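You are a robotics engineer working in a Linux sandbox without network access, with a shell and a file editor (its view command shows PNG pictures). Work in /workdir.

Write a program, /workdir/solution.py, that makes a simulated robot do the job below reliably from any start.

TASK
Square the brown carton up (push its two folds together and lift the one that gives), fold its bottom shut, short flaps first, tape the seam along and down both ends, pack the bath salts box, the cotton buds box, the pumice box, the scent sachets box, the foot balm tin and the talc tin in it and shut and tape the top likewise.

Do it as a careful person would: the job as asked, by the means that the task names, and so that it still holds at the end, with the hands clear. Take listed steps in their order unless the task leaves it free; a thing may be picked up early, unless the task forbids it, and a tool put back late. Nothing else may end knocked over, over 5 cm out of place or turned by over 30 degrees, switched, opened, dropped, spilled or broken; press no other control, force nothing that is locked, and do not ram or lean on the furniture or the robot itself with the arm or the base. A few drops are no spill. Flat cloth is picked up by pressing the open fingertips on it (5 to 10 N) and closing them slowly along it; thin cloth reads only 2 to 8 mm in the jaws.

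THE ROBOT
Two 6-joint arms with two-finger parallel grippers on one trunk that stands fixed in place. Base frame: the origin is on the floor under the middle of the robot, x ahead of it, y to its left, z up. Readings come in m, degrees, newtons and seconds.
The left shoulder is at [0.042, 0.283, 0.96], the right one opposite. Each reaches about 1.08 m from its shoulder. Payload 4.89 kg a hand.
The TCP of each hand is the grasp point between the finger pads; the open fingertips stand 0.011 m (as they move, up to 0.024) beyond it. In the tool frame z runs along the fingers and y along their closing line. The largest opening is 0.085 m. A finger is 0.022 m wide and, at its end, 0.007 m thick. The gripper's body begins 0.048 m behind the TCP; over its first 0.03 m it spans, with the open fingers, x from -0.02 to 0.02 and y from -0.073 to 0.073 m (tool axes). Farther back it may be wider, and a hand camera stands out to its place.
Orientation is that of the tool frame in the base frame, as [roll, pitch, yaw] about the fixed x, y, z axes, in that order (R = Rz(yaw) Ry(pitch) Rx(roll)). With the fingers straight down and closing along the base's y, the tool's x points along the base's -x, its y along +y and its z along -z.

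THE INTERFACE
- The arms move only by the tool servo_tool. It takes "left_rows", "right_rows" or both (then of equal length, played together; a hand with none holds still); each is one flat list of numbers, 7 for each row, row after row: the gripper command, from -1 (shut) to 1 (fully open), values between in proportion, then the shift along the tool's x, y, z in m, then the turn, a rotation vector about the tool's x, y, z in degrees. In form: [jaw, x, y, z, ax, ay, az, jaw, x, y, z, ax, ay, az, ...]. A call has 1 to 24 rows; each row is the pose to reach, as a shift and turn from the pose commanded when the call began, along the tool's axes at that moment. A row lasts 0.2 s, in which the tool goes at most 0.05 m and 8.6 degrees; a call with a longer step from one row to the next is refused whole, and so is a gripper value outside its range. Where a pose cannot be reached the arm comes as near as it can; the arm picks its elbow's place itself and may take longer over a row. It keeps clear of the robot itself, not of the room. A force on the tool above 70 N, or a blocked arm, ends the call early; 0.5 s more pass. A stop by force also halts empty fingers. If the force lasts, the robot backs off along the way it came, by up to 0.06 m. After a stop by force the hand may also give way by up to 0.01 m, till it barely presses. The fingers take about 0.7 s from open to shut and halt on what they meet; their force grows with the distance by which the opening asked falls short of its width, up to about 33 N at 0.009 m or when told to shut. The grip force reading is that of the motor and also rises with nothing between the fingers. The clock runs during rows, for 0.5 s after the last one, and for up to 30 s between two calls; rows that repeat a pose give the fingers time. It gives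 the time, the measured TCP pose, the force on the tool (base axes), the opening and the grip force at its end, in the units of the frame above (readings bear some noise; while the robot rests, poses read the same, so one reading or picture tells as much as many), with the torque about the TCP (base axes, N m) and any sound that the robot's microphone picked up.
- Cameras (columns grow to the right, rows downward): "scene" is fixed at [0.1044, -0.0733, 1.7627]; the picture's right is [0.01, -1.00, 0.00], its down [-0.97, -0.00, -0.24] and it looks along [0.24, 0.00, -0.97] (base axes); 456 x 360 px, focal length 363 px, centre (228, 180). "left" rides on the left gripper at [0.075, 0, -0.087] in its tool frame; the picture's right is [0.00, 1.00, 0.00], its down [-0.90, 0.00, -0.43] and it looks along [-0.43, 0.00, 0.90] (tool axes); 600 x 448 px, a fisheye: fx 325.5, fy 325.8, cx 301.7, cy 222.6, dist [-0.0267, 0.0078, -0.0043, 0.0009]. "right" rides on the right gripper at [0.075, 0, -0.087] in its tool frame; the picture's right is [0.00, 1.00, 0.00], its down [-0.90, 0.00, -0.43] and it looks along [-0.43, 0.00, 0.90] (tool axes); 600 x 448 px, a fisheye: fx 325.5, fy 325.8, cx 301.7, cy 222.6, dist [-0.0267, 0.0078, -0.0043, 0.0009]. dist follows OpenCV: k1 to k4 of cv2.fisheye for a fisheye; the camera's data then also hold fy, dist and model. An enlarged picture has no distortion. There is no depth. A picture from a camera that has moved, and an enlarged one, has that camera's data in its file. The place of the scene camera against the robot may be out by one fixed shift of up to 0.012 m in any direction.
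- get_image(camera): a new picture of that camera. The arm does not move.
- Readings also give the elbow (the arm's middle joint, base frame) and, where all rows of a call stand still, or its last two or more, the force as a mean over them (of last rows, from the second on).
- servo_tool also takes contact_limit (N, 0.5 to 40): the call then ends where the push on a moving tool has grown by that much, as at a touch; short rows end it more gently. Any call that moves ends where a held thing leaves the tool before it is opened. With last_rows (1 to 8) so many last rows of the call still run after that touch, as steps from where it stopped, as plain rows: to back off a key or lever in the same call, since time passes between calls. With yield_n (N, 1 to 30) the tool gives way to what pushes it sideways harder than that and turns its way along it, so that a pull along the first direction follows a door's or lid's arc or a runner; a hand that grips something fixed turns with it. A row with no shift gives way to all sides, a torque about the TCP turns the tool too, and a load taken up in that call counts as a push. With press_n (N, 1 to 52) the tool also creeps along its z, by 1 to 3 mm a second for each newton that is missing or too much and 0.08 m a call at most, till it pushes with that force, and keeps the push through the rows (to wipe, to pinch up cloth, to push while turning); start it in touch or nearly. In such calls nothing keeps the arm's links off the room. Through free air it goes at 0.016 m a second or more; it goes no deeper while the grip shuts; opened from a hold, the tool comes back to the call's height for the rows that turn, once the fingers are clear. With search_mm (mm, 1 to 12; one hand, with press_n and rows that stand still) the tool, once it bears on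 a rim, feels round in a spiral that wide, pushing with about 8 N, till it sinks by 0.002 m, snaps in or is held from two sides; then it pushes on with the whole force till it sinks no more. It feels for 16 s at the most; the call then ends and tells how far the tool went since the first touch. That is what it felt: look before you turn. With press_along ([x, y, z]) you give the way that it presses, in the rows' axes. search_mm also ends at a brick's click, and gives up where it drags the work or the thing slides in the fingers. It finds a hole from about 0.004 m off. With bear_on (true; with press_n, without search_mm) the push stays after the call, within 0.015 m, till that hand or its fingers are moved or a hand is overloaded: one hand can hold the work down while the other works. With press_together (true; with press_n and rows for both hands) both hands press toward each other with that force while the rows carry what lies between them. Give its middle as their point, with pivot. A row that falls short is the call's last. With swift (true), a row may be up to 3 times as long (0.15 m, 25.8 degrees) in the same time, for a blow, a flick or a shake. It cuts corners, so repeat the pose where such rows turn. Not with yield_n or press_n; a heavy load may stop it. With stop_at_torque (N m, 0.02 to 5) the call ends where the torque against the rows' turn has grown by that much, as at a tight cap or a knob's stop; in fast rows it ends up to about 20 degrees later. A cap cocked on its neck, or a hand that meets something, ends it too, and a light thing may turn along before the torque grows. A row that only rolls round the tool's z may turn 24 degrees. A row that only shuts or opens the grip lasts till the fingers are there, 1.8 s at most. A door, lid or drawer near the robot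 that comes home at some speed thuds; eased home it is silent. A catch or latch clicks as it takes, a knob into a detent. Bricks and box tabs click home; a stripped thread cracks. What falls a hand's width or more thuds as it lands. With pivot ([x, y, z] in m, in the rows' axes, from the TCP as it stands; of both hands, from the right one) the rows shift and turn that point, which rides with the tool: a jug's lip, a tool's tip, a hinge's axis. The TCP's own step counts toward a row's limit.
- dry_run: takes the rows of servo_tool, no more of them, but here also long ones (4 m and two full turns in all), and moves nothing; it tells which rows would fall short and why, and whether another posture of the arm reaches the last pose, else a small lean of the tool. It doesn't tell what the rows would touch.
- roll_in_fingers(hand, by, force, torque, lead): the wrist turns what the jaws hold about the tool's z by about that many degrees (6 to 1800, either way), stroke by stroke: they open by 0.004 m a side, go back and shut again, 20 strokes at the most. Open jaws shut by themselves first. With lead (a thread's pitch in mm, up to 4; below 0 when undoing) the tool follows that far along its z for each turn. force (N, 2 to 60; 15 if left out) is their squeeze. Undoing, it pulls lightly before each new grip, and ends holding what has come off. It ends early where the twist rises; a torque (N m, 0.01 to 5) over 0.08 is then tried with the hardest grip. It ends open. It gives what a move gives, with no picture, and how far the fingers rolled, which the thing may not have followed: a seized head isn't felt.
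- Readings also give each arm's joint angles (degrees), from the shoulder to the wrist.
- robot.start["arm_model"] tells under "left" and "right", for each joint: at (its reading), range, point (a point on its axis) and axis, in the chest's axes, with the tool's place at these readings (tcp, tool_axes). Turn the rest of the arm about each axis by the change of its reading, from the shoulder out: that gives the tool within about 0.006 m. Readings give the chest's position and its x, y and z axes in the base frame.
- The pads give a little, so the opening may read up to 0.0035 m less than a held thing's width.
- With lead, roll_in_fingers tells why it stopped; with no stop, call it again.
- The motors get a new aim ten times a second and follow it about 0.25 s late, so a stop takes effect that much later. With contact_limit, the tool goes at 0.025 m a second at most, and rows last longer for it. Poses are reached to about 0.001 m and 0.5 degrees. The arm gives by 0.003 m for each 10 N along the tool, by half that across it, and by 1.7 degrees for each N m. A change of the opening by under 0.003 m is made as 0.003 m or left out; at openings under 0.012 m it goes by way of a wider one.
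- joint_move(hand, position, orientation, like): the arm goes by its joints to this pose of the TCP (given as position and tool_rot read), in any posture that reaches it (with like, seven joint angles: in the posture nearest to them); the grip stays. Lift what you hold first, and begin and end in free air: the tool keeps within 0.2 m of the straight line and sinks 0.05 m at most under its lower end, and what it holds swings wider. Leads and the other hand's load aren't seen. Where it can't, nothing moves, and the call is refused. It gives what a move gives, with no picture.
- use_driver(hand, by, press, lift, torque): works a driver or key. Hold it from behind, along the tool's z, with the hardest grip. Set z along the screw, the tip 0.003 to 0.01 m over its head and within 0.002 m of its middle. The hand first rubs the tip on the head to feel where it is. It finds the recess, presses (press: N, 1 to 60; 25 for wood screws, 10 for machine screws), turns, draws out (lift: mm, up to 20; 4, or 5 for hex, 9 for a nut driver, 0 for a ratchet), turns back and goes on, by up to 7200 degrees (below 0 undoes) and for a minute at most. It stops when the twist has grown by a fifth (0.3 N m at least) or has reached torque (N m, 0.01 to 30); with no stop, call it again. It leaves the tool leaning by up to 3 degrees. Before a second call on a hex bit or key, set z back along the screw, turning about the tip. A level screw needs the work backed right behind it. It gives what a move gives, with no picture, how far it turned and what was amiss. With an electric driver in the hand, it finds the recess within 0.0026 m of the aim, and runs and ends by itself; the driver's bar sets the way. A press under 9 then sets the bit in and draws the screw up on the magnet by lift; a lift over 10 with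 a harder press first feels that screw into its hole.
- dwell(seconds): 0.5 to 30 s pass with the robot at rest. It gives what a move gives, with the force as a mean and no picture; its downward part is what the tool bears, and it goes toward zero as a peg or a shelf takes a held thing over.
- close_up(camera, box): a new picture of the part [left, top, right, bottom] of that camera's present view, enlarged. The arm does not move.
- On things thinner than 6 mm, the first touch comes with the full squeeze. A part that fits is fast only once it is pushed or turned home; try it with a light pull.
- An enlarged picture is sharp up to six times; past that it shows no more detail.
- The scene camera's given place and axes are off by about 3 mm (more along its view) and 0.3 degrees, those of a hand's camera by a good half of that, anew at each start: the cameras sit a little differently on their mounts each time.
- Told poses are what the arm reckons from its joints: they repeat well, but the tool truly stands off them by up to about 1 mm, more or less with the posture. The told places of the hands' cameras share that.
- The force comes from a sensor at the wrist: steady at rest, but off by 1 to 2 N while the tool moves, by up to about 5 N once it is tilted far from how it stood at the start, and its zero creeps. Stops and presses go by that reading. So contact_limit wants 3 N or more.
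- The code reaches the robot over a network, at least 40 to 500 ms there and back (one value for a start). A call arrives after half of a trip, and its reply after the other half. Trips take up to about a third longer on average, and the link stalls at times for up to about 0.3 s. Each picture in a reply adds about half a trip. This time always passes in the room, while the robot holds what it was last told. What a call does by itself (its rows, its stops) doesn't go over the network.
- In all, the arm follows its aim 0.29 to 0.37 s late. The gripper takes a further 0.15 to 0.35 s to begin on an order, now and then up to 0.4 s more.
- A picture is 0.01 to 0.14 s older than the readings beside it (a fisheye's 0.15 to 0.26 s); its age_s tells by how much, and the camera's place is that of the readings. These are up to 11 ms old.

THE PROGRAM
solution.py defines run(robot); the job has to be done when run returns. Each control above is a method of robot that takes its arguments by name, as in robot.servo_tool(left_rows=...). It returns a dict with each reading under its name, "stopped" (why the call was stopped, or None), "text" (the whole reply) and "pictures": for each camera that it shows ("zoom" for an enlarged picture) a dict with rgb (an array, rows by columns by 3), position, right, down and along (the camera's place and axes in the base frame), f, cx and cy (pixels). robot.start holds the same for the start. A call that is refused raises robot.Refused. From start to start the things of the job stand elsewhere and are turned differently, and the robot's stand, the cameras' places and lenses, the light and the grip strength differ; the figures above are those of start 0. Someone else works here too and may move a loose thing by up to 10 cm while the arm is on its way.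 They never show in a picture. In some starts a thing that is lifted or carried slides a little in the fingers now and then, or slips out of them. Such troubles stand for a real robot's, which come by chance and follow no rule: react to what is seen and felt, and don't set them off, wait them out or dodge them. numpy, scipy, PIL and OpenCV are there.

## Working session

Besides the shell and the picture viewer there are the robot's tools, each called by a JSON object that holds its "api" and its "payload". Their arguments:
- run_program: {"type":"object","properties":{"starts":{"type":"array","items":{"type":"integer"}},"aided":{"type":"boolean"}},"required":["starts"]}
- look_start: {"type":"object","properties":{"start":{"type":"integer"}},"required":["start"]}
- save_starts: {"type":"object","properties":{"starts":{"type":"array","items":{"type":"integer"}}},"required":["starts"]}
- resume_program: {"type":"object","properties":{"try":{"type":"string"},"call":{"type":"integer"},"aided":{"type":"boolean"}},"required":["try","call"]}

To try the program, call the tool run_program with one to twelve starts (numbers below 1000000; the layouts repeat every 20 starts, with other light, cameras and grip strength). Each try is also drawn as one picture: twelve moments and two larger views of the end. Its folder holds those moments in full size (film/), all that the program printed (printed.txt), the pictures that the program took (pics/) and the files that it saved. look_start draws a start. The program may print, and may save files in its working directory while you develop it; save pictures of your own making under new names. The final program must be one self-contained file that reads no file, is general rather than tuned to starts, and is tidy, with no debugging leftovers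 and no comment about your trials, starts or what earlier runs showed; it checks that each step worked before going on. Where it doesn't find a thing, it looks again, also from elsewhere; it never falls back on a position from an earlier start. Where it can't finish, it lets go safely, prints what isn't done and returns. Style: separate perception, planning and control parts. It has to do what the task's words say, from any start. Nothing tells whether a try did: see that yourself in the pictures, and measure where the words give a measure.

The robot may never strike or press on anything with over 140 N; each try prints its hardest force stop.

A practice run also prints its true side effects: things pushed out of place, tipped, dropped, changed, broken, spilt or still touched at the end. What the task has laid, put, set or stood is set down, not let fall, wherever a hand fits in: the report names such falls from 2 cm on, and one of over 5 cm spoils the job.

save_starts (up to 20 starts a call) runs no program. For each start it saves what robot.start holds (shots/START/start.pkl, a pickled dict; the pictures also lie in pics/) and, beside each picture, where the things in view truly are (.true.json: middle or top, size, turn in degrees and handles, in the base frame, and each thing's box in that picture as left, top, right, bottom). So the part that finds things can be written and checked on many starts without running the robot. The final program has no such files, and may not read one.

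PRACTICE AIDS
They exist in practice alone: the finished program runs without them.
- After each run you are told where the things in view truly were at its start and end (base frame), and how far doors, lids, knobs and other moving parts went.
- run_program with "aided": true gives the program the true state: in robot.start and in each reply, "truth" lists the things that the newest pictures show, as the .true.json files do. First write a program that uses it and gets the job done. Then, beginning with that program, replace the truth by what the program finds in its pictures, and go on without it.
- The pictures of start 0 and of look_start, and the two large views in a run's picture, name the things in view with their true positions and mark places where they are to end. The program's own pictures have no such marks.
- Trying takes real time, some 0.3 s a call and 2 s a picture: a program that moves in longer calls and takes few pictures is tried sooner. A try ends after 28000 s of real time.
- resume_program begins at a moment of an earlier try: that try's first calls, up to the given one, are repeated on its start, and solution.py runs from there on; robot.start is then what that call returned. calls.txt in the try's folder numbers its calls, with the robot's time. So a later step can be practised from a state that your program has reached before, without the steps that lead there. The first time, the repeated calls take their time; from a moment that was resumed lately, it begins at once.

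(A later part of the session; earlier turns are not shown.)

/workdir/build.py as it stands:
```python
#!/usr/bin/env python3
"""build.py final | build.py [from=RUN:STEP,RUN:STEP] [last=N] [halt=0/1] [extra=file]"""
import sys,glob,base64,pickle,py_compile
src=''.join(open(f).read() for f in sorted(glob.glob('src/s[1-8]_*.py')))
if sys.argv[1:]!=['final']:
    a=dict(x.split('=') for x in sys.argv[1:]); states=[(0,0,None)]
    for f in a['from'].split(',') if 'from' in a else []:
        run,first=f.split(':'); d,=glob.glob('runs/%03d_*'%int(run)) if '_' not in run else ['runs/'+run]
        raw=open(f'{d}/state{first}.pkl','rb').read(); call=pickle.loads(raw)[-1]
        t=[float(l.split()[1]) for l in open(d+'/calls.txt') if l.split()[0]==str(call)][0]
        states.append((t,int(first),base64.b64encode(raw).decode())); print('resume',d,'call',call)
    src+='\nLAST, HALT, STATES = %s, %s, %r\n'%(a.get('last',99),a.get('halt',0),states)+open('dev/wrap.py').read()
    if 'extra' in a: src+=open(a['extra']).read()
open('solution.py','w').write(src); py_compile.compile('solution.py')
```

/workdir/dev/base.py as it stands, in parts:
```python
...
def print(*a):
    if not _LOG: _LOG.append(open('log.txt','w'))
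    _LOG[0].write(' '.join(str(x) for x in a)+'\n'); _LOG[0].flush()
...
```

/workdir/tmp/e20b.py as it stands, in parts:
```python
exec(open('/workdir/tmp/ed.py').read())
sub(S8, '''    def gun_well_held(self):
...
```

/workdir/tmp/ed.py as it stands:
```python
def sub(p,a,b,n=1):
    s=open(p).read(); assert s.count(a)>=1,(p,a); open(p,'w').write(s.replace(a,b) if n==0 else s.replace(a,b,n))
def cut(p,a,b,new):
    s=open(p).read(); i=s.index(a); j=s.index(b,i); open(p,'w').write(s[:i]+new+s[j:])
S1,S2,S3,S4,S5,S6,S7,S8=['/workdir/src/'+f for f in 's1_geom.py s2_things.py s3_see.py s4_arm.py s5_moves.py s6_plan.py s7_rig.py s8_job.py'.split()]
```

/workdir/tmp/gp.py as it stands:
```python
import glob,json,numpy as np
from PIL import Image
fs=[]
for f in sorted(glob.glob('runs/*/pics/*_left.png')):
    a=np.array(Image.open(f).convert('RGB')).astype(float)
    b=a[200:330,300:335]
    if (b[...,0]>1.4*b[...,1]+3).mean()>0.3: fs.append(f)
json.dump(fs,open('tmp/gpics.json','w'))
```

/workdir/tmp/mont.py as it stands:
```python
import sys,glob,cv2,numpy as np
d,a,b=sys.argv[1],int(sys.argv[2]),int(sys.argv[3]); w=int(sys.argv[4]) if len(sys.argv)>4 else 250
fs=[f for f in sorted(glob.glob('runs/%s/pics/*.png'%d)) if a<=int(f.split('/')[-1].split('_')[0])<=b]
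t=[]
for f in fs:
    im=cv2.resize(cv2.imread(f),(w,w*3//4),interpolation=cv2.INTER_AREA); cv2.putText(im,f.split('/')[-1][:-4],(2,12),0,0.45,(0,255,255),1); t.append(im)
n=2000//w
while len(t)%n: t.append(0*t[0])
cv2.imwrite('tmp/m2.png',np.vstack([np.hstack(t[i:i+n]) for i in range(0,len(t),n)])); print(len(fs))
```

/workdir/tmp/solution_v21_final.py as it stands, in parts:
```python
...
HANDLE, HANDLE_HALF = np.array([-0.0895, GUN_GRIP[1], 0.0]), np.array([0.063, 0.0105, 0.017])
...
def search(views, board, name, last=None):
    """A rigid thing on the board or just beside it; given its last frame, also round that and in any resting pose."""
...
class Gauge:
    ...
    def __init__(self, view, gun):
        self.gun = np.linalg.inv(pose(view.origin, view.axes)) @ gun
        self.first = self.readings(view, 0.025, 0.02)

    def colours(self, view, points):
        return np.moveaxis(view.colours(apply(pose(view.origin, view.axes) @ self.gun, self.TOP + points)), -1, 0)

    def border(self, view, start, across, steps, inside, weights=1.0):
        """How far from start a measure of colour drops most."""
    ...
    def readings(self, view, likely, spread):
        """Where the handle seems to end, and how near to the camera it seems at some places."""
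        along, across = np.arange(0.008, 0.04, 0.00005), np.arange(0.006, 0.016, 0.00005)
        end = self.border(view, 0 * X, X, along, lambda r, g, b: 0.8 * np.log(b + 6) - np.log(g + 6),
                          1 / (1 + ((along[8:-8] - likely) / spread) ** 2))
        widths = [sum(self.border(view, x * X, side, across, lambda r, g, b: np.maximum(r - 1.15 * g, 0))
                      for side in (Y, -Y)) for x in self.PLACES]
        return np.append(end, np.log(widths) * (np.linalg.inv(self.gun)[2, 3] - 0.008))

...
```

View /workdir/tmp/m2.png

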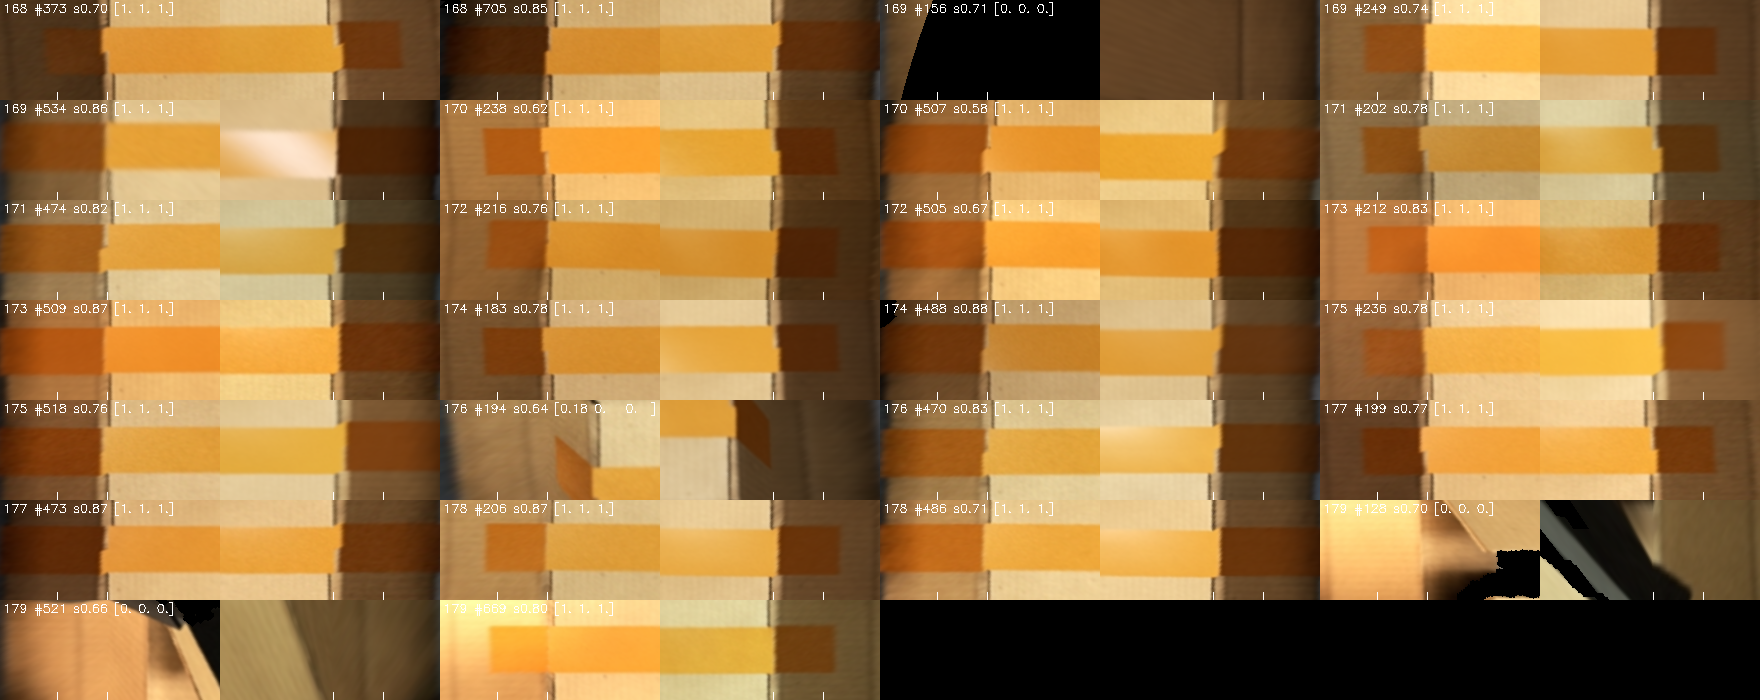

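```bash
cd /workdir && python3 - <<'E'
import cv2,numpy as np,glob
fs=['runs/098_start176/pics/194_left.png','runs/098_start176/pics/195_right.png','runs/098_start179/pics/1001_left.png','runs/098_start179/pics/1002_right.png']
cv2.imwrite('tmp/m3.png',np.hstack([cv2.resize(cv2.imread(f),(480,358)) for f in fs]))
E
python3 tmp/mont.py 098_start179 108 380 166; sed -i "s#runs/\*/pics#runs/098*/pics#" tmp/gp.py; python3 tmp/gp.py; python3 tmp/g20.py 098_start179 | sed 's/098_start179.pics.//'; python3 tmp/g20.py '098_start16[89]' | sed 's/098_start//'
```

```text
78
119_left.png F 23.6 [20.6 20.6 20.6 20.6] du -0.0 dw -0.0
122_left.png   24.5 [21.  21.3 20.2 19.9] du -0.2 dw 0.8
195_left.png F 24.9 [16.6 17.5 17.6 17.7] du -0.1 dw -0.1
198_left.png   23.3 [20.3 20.9 21.7 22. ] du 0.2 dw -29.0
215_left.png F 24.0 [16.9 17.5 17.6 17.7] du -0.1 dw -0.1
219_left.png   22.1 [20.2 20.5 21.6 22. ] du 0.3 dw -28.6
236_left.png F 24.0 [17.  17.6 17.6 17.7] du -0.1 dw -0.1
239_left.png   22.9 [20.1 20.3 21.7 22.1] du 0.5 dw -27.6
257_left.png F 24.0 [17.6 17.5 17.5 17.6] du -0.1 dw -0.1
260_left.png   22.2 [20.  20.5 21.4 21.6] du 0.4 dw -26.9
307_left.png F 24.6 [18.  17.5 17.5 17.6] du -0.0 dw -0.0
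310_left.png   23.4 [20.1 19.7 21.8 22. ] du 0.9 dw -26.8
327_left.png F 24.5 [17.8 17.3 17.3 17.5] du -0.0 dw -0.0
330_left.png   23.4 [20.  19.6 21.5 21.7] du 0.9 dw -25.7
347_left.png F 27.0 [18.  17.5 17.5 17.6] du 0.1 dw 0.1
351_left.png   23.8 [19.8 19.6 21.7 21.9] du 0.5 dw -28.0
367_left.png F 26.9 [17.8 17.4 17.4 17.5] du 0.2 dw 0.3
371_left.png   21.9 [19.  19.1 21.4 21.7] du 0.2 dw -28.6
400_left.png F 23.9 [17.6 17.4 17.6 17.4] du -0.0 dw -0.0
403_left.png   22.5 [20.8 19.2 20.5 21.2] du 0.3 dw -22.1
422_left.png F 23.4 [17.5 17.2 17.4 17.2] du -0.0 dw -0.0
425_left.png   22.1 [20.9 19.4 20.6 21.4] du 0.4 dw -25.0
444_left.png F 24.8 [17.6 17.5 17.6 17.3] du -0.0 dw -0.0
447_left.png   23.9 [21.  19.4 20.1 21.6] du 0.4 dw -22.1
466_left.png F 25.0 [17.7 17.6 17.7 17.5] du -0.0 dw -0.0
469_left.png   23.8 [21.  19.5 20.1 21.4] du 0.3 dw -21.4
487_left.png F 24.0 [17.5 17.4 17.5 17.3] du -0.0 dw -0.0
490_left.png   20.6 [20.4 19.  19.2 21. ] du -0.4 dw -20.6
509_left.png F 23.7 [17.6 17.5 17.6 17.4] du -0.0 dw -0.0
512_left.png   23.3 [21.  19.6 20.1 21.5] du 0.5 dw -21.4
540_left.png F 23.3 [17.5 17.4 17.5 17.3] du -0.0 dw -0.0
543_left.png   22.5 [20.9 19.3 19.5 21.4] du 0.2 dw -19.4
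562_left.png F 23.9 [17.8 17.9 18.8 18.4] du -0.0 dw -0.0
565_left.png   22.7 [20.8 19.5 19.9 21.5] du -0.0 dw -15.4
603_left.png F 24.1 [20.6 20.5 20.5 20.5] du -0.0 dw -0.0
606_left.png   25.0 [21.  21.3 20.5 20.1] du -0.1 dw 0.7
613_left.png   22.1 [19.6 21.  21.3 20.7] du -0.2 dw -2.0
615_left.png   22.0 [19.5 20.6 21.3 20.7] du -0.1 dw -1.7
658_left.png   22.0 [20.7 20.6 20.7 20.8] du -0.5 dw -1.4
935_left.png F 23.5 [20.5 20.5 20.5 20.5] du -0.0 dw -0.0
938_left.png   24.1 [20.9 21.1 19.9 19.5] du -0.3 dw 1.1
943_left.png   21.2 [19.4 20.1 21.3 20.6] du -0.1 dw -1.6
945_left.png   21.1 [19.4 19.9 21.2 20.6] du -0.1 dw -1.6
990_left.png   21.3 [20.5 20.6 20.5 20.6] du -0.5 dw -1.1
168/pics/129_left.png F 22.3 [20.9 21.  21.  21.1] du -0.0 dw -0.0
168/pics/132_left.png   22.0 [21.6 21.5 20.2 21.1] du -0.4 dw 0.1
168/pics/140_left.png   22.8 [21.4 21.4 21.4 21.2] du 0.1 dw 0.4
168/pics/142_left.png   23.3 [21.4 21.4 21.4 21.2] du 0.2 dw 0.6
168/pics/191_left.png   23.3 [22.4 22.7 22.9 23.9] du 0.8 dw -9.4
168/pics/238_left.png F 24.2 [21.2 21.2 21.2 21.3] du -0.0 dw -0.0
168/pics/241_left.png   23.2 [22.  21.7 20.7 21.6] du -0.4 dw -0.2
168/pics/297_left.png F 23.1 [21.1 21.3 21.2 21.6] du -0.0 dw -0.0
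168/pics/301_left.png   22.7 [21.8 21.8 20.4 21. ] du -0.5 dw 0.2
168/pics/309_left.png   22.0 [21.7 21.7 21.6 20.9] du -0.6 dw -0.1
168/pics/311_left.png   23.3 [21.7 21.7 21.6 20.8] du -0.3 dw 0.4
168/pics/362_left.png   26.8 [21.6 21.5 21.5 21.3] du 0.8 dw 2.1
168/pics/632_left.png F 23.1 [21.  21.  21.  21.2] du -0.0 dw -0.0
168/pics/635_left.png   22.5 [21.5 21.6 20.2 21.1] du -0.4 dw 0.0
168/pics/642_left.png   23.1 [21.6 21.5 21.4 20.6] du -0.3 dw 0.4
168/pics/644_left.png   23.3 [21.6 21.5 21.4 20.6] du -0.2 dw 0.5
168/pics/694_left.png   22.8 [21.8 21.9 21.9 22. ] du 0.0 dw -2.3
169/pics/132_left.png F 25.9 [21.3 21.7 21.7 21.8] du -0.0 dw -0.0
169/pics/135_left.png   24.4 [29.5 27.5 27.1 28.6] du 0.0 dw -61.9
169/pics/136_left.png   24.3 [29.5 27.5 27.2 28.5] du 0.0 dw -61.9
169/pics/174_left.png F 25.2 [21.5 21.8 21.9 22. ] du 0.0 dw 0.0
169/pics/178_left.png   25.7 [22.2 22.3 21.3 21.8] du -0.2 dw 0.4
169/pics/186_left.png   23.2 [21.3 22.  22.2 22.1] du -0.4 dw -1.2
169/pics/188_left.png   23.1 [21.2 22.  22.2 22. ] du -0.5 dw -1.2
169/pics/236_left.png   29.2 [22.9 23.3 23.5 23.8] du 1.3 dw -0.9
169/pics/465_left.png F 25.4 [21.5 21.8 21.9 22. ] du -0.0 dw -0.0
169/pics/468_left.png   25.5 [21.8 22.1 21.  21.7] du -0.2 dw 0.2
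169/pics/476_left.png   23.4 [20.9 21.9 21.9 21.1] du -0.6 dw -0.9
169/pics/478_left.png   23.4 [20.9 21.9 21.9 21.1] du -0.6 dw -0.9
169/pics/527_left.png   23.7 [21.7 21.7 21.7 21.6] du -0.6 dw -0.6
169/pics/571_left.png F 23.5 [21.3 21.6 20.5 21.9] du -0.3 dw -0.4
169/pics/574_left.png   25.2 [22.  22.1 22.3 22.1] du 0.2 dw -0.7
```

View /workdir/tmp/m3.png

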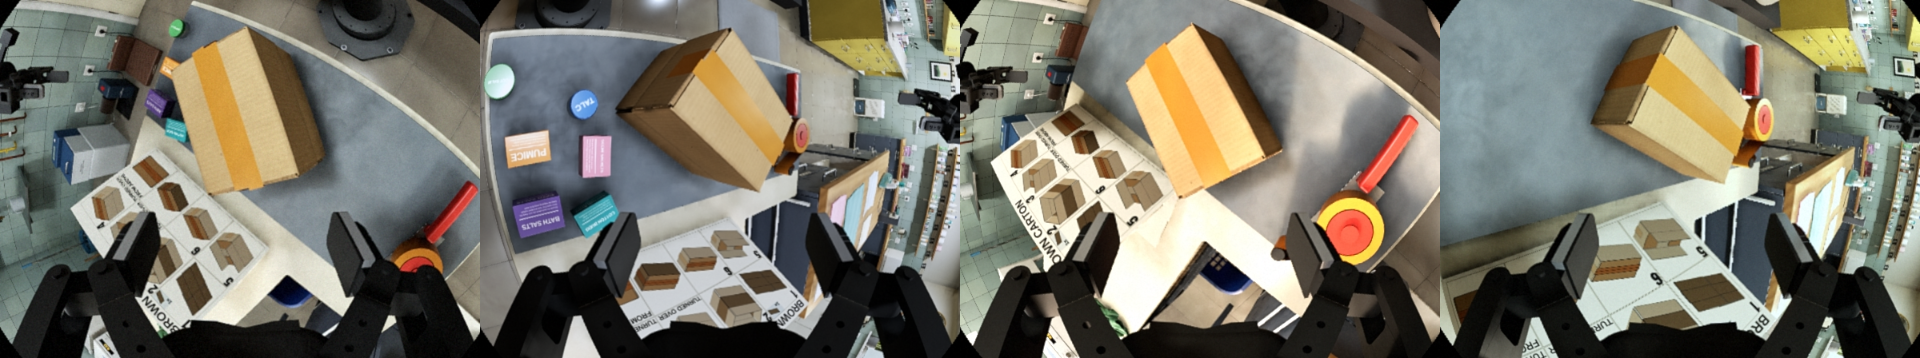

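View /workdir/tmp/m2.png

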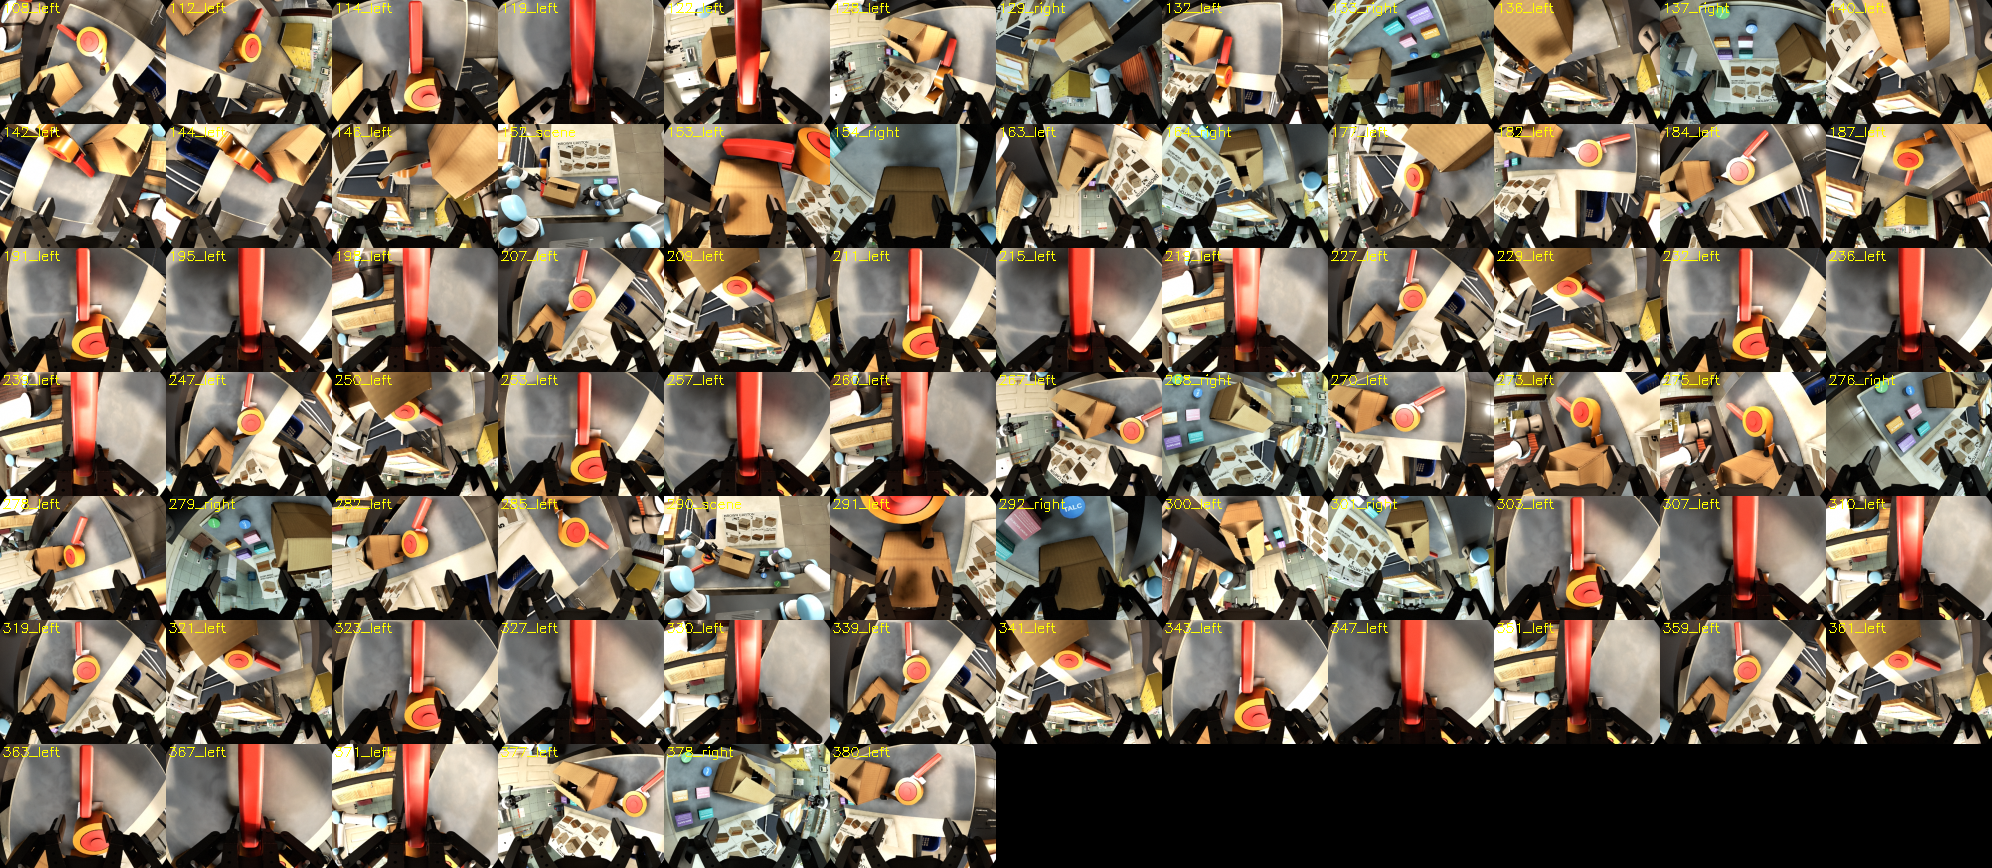

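```bash
cd /workdir && sed -i "s#runs/098\*/pics#runs/0[5-9]*/pics#" tmp/gp.py && timeout 280 python3 tmp/gp.py; timeout 280 python3 tmp/g20.py '0[5-9]*' > tmp/gall.txt; python3 - <<'E'
import re,numpy as np,collections
F=[];L=[]
for l in open('/workdir/tmp/gall.txt'):
    w=np.array(re.search(r'\[(.*)\]',l)[1].split(),float); (F if ' F ' in l else L).append((np.median(w),l.split('/')[0]))
for n,v in (('first',F),('later',L)):
    print(n,len(v),len({x[1] for x in v}),np.percentile([x[0] for x in v],[1,5,10,50,95,99]).round(1),collections.Counter(x[1] for x in v if x[0]<19.5))
import cv2
cv2.imwrite('/workdir/tmp/m3.png',np.hstack([cv2.imread('/workdir/runs/098_start179/pics/%d_left.png'%k)[:,150:450] for k in (119,195,198,603)]))
E
```

```text
first 212 89 [17.4 17.6 20.  21.2 22.3 22.4] Counter({'098_start179': 16, '074_start126': 2, '074_start127': 2})
later 630 89 [18.9 19.8 20.2 21.2 22.8 26.1] Counter({'087_start147': 8, '088_start147': 4, '096_start165': 4, '074_start122': 2, '087_start153': 2, '089_start156': 2, '074_start123': 1, '074_start127': 1, '089_start165': 1})
```

View /workdir/tmp/m3.png

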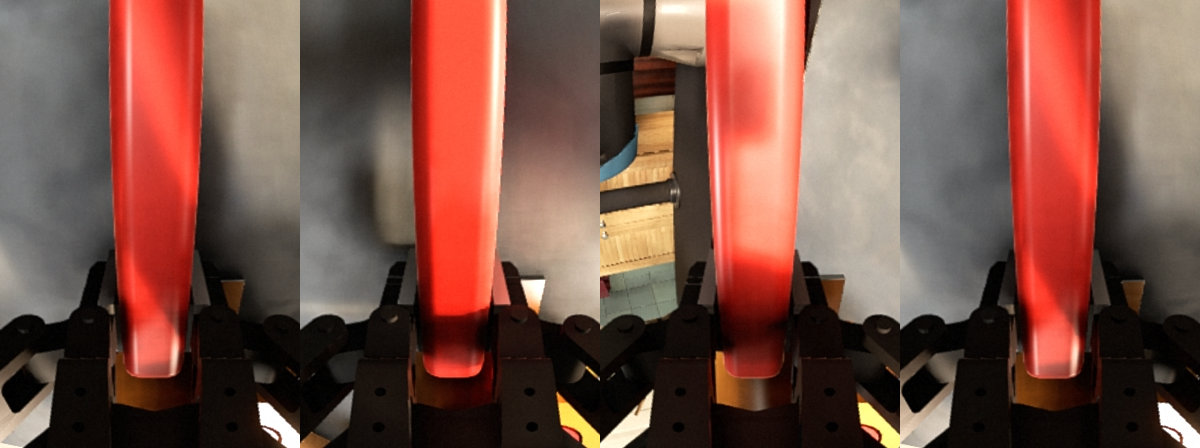

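```bash
cd /workdir && python3 - <<'E'
exec(open('tmp/ed.py').read())
sub(S3,'''        self.first = self.readings(view, 0.025, 0.02)
''','''        self.first = self.readings(view, 0.025, 0.02)
        self.first[1:] = np.maximum(self.first[1:], self.nearness(1.9 * HANDLE_HALF[1]))   # glare may hide an edge

    def nearness(self, widths):
        return np.log(widths) * (np.linalg.inv(self.gun)[2, 3] - 0.008)
''')
sub(S3,'''np.append(end, np.log(widths) * (np.linalg.inv(self.gun)[2, 3] - 0.008))''','''np.append(end, self.nearness(widths))''')
E
timeout 280 python3 tmp/g20.py '0[5-9]*' > tmp/gall2.txt; python3 - <<'E'
a=open('/workdir/tmp/gall.txt').read().split('\n');b=open('/workdir/tmp/gall2.txt').read().split('\n')
print(len(a),len(b),sum(x!=y for x,y in zip(a,b)))
for x,y in zip(a,b):
    if x and abs(float(x.split()[-1])-float(y.split()[-1]))>0.7 and ' F ' not in x: print(x.replace('/pics/',' ').replace('_left.png',''),'->',' '.join(y.split()[-4:]))
E
grep -h "074_start12[67].* F " tmp/gall.txt
```

```text
843 843 80
071_start110 126   24.0 [20.7 20.8 21.2 21.1] du -0.3 dw -4.2 -> du -0.3 dw -2.0
071_start110 128   24.0 [20.7 20.8 21.2 21.1] du -0.3 dw -4.2 -> du -0.3 dw -2.1
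071_start110 173   26.1 [21.  21.  21.  20.7] du 0.1 dw -0.6 -> du 0.1 dw 0.3
071_start110 393   21.0 [20.3 20.3 20.3 20.9] du -0.4 dw -2.8 -> du -0.5 dw -1.2
071_start110 395   21.4 [20.3 20.4 20.4 20.9] du -0.3 dw -2.6 -> du -0.4 dw -1.0
071_start110 439   21.8 [20.8 20.8 20.7 19.9] du -0.0 dw -6.2 -> du -0.4 dw -0.7
074_start126 124   21.9 [20.6 20.8 21.3 21.3] du -0.2 dw -7.7 -> du -0.1 dw -3.0
074_start126 126   21.9 [20.6 20.8 21.2 21.3] du -0.2 dw -7.7 -> du -0.1 dw -3.0
074_start126 176   22.0 [21.  21.1 21.1 21.1] du 0.1 dw -10.4 -> du -0.2 dw -2.6
074_start126 419   22.1 [20.9 20.9 21.5 21.5] du -0.2 dw -8.3 -> du -0.1 dw -4.2
074_start126 421   22.2 [20.9 20.9 21.5 21.5] du -0.2 dw -8.3 -> du -0.0 dw -4.2
074_start126 468   22.0 [21.  21.  21.1 21. ] du -0.1 dw -9.2 -> du -0.3 dw -2.5
074_start127 210   21.9 [20.2 20.3 20.3 20.5] du -0.8 dw -6.2 -> du -0.8 dw -3.6
074_start127 212   22.0 [20.2 20.3 20.3 20.6] du -0.8 dw -6.2 -> du -0.8 dw -3.5
074_start127 258   22.4 [19.8 19.8 19.9 19.9] du -0.8 dw -3.0 -> du -0.8 dw -1.5
074_start127 509   19.8 [19.9 20.2 20.3 20.5] du -0.7 dw -8.4 -> du -0.8 dw -3.5
074_start127 511   19.8 [19.9 20.2 20.3 20.5] du -0.7 dw -8.4 -> du -0.7 dw -3.5
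087_start154 391   22.3 [19.8 19.7 19.3 14.9] du -0.2 dw -0.5 -> du -0.4 dw 0.5
098_start179 198   23.3 [20.3 20.9 21.7 22. ] du 0.2 dw -29.0 -> du 0.2 dw -10.0
098_start179 219   22.1 [20.2 20.5 21.6 22. ] du 0.3 dw -28.6 -> du 0.2 dw -9.7
098_start179 239   22.9 [20.1 20.3 21.7 22.1] du 0.5 dw -27.6 -> du 0.4 dw -8.8
098_start179 260   22.2 [20.  20.5 21.4 21.6] du 0.4 dw -26.9 -> du 0.1 dw -7.9
098_start179 310   23.4 [20.1 19.7 21.8 22. ] du 0.9 dw -26.8 -> du 0.5 dw -7.8
098_start179 330   23.4 [20.  19.6 21.5 21.7] du 0.9 dw -25.7 -> du 0.4 dw -5.6
098_start179 351   23.8 [19.8 19.6 21.7 21.9] du 0.5 dw -28.0 -> du 0.1 dw -9.3
098_start179 371   21.9 [19.  19.1 21.4 21.7] du 0.2 dw -28.6 -> du -0.2 dw -7.4
098_start179 403   22.5 [20.8 19.2 20.5 21.2] du 0.3 dw -22.1 -> du -0.1 dw -3.1
098_start179 425   22.1 [20.9 19.4 20.6 21.4] du 0.4 dw -25.0 -> du -0.0 dw -3.7
098_start179 447   23.9 [21.  19.4 20.1 21.6] du 0.4 dw -22.1 -> du 0.0 dw -2.5
098_start179 469   23.8 [21.  19.5 20.1 21.4] du 0.3 dw -21.4 -> du -0.1 dw -2.5
098_start179 490   20.6 [20.4 19.  19.2 21. ] du -0.4 dw -20.6 -> du -0.7 dw -2.2
098_start179 512   23.3 [21.  19.6 20.1 21.5] du 0.5 dw -21.4 -> du 0.1 dw -2.0
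098_start179 543   22.5 [20.9 19.3 19.5 21.4] du 0.2 dw -19.4 -> du -0.0 dw -1.1
098_start179 565   22.7 [20.8 19.5 19.9 21.5] du -0.0 dw -15.4 -> du -0.1 dw -2.2
074_start126/pics/116_left.png F 23.1 [20.6 18.1 18.  20.9] du -0.0 dw -0.0
074_start126/pics/411_left.png F 23.4 [20.7 18.2 18.  20.9] du 0.0 dw 0.0
074_start127/pics/205_left.png F 25.5 [19.1 19.3 19.4 19.6] du 0.0 dw 0.0
074_start127/pics/503_left.png F 23.4 [18.8 19.  19.  19.1] du -0.0 dw -0.0
```

```bash
cd /workdir && ./build.py final && awk 'length>120' solution.py | wc -l && cp solution.py tmp/solution_v22_final.py && rm -rf tmp/src_v22 && cp -r src tmp/src_v22 && diff tmp/solution_v21_final.py solution.py
```

```text
0
545a546,549
>         self.first[1:] = np.maximum(self.first[1:], self.nearness(1.9 * HANDLE_HALF[1]))   # glare may hide an edge
> 
>     def nearness(self, widths):
>         return np.log(widths) * (np.linalg.inv(self.gun)[2, 3] - 0.008)
564c568
<         return np.append(end, np.log(widths) * (np.linalg.inv(self.gun)[2, 3] - 0.008))
---
>         return np.append(end, self.nearness(widths))
```

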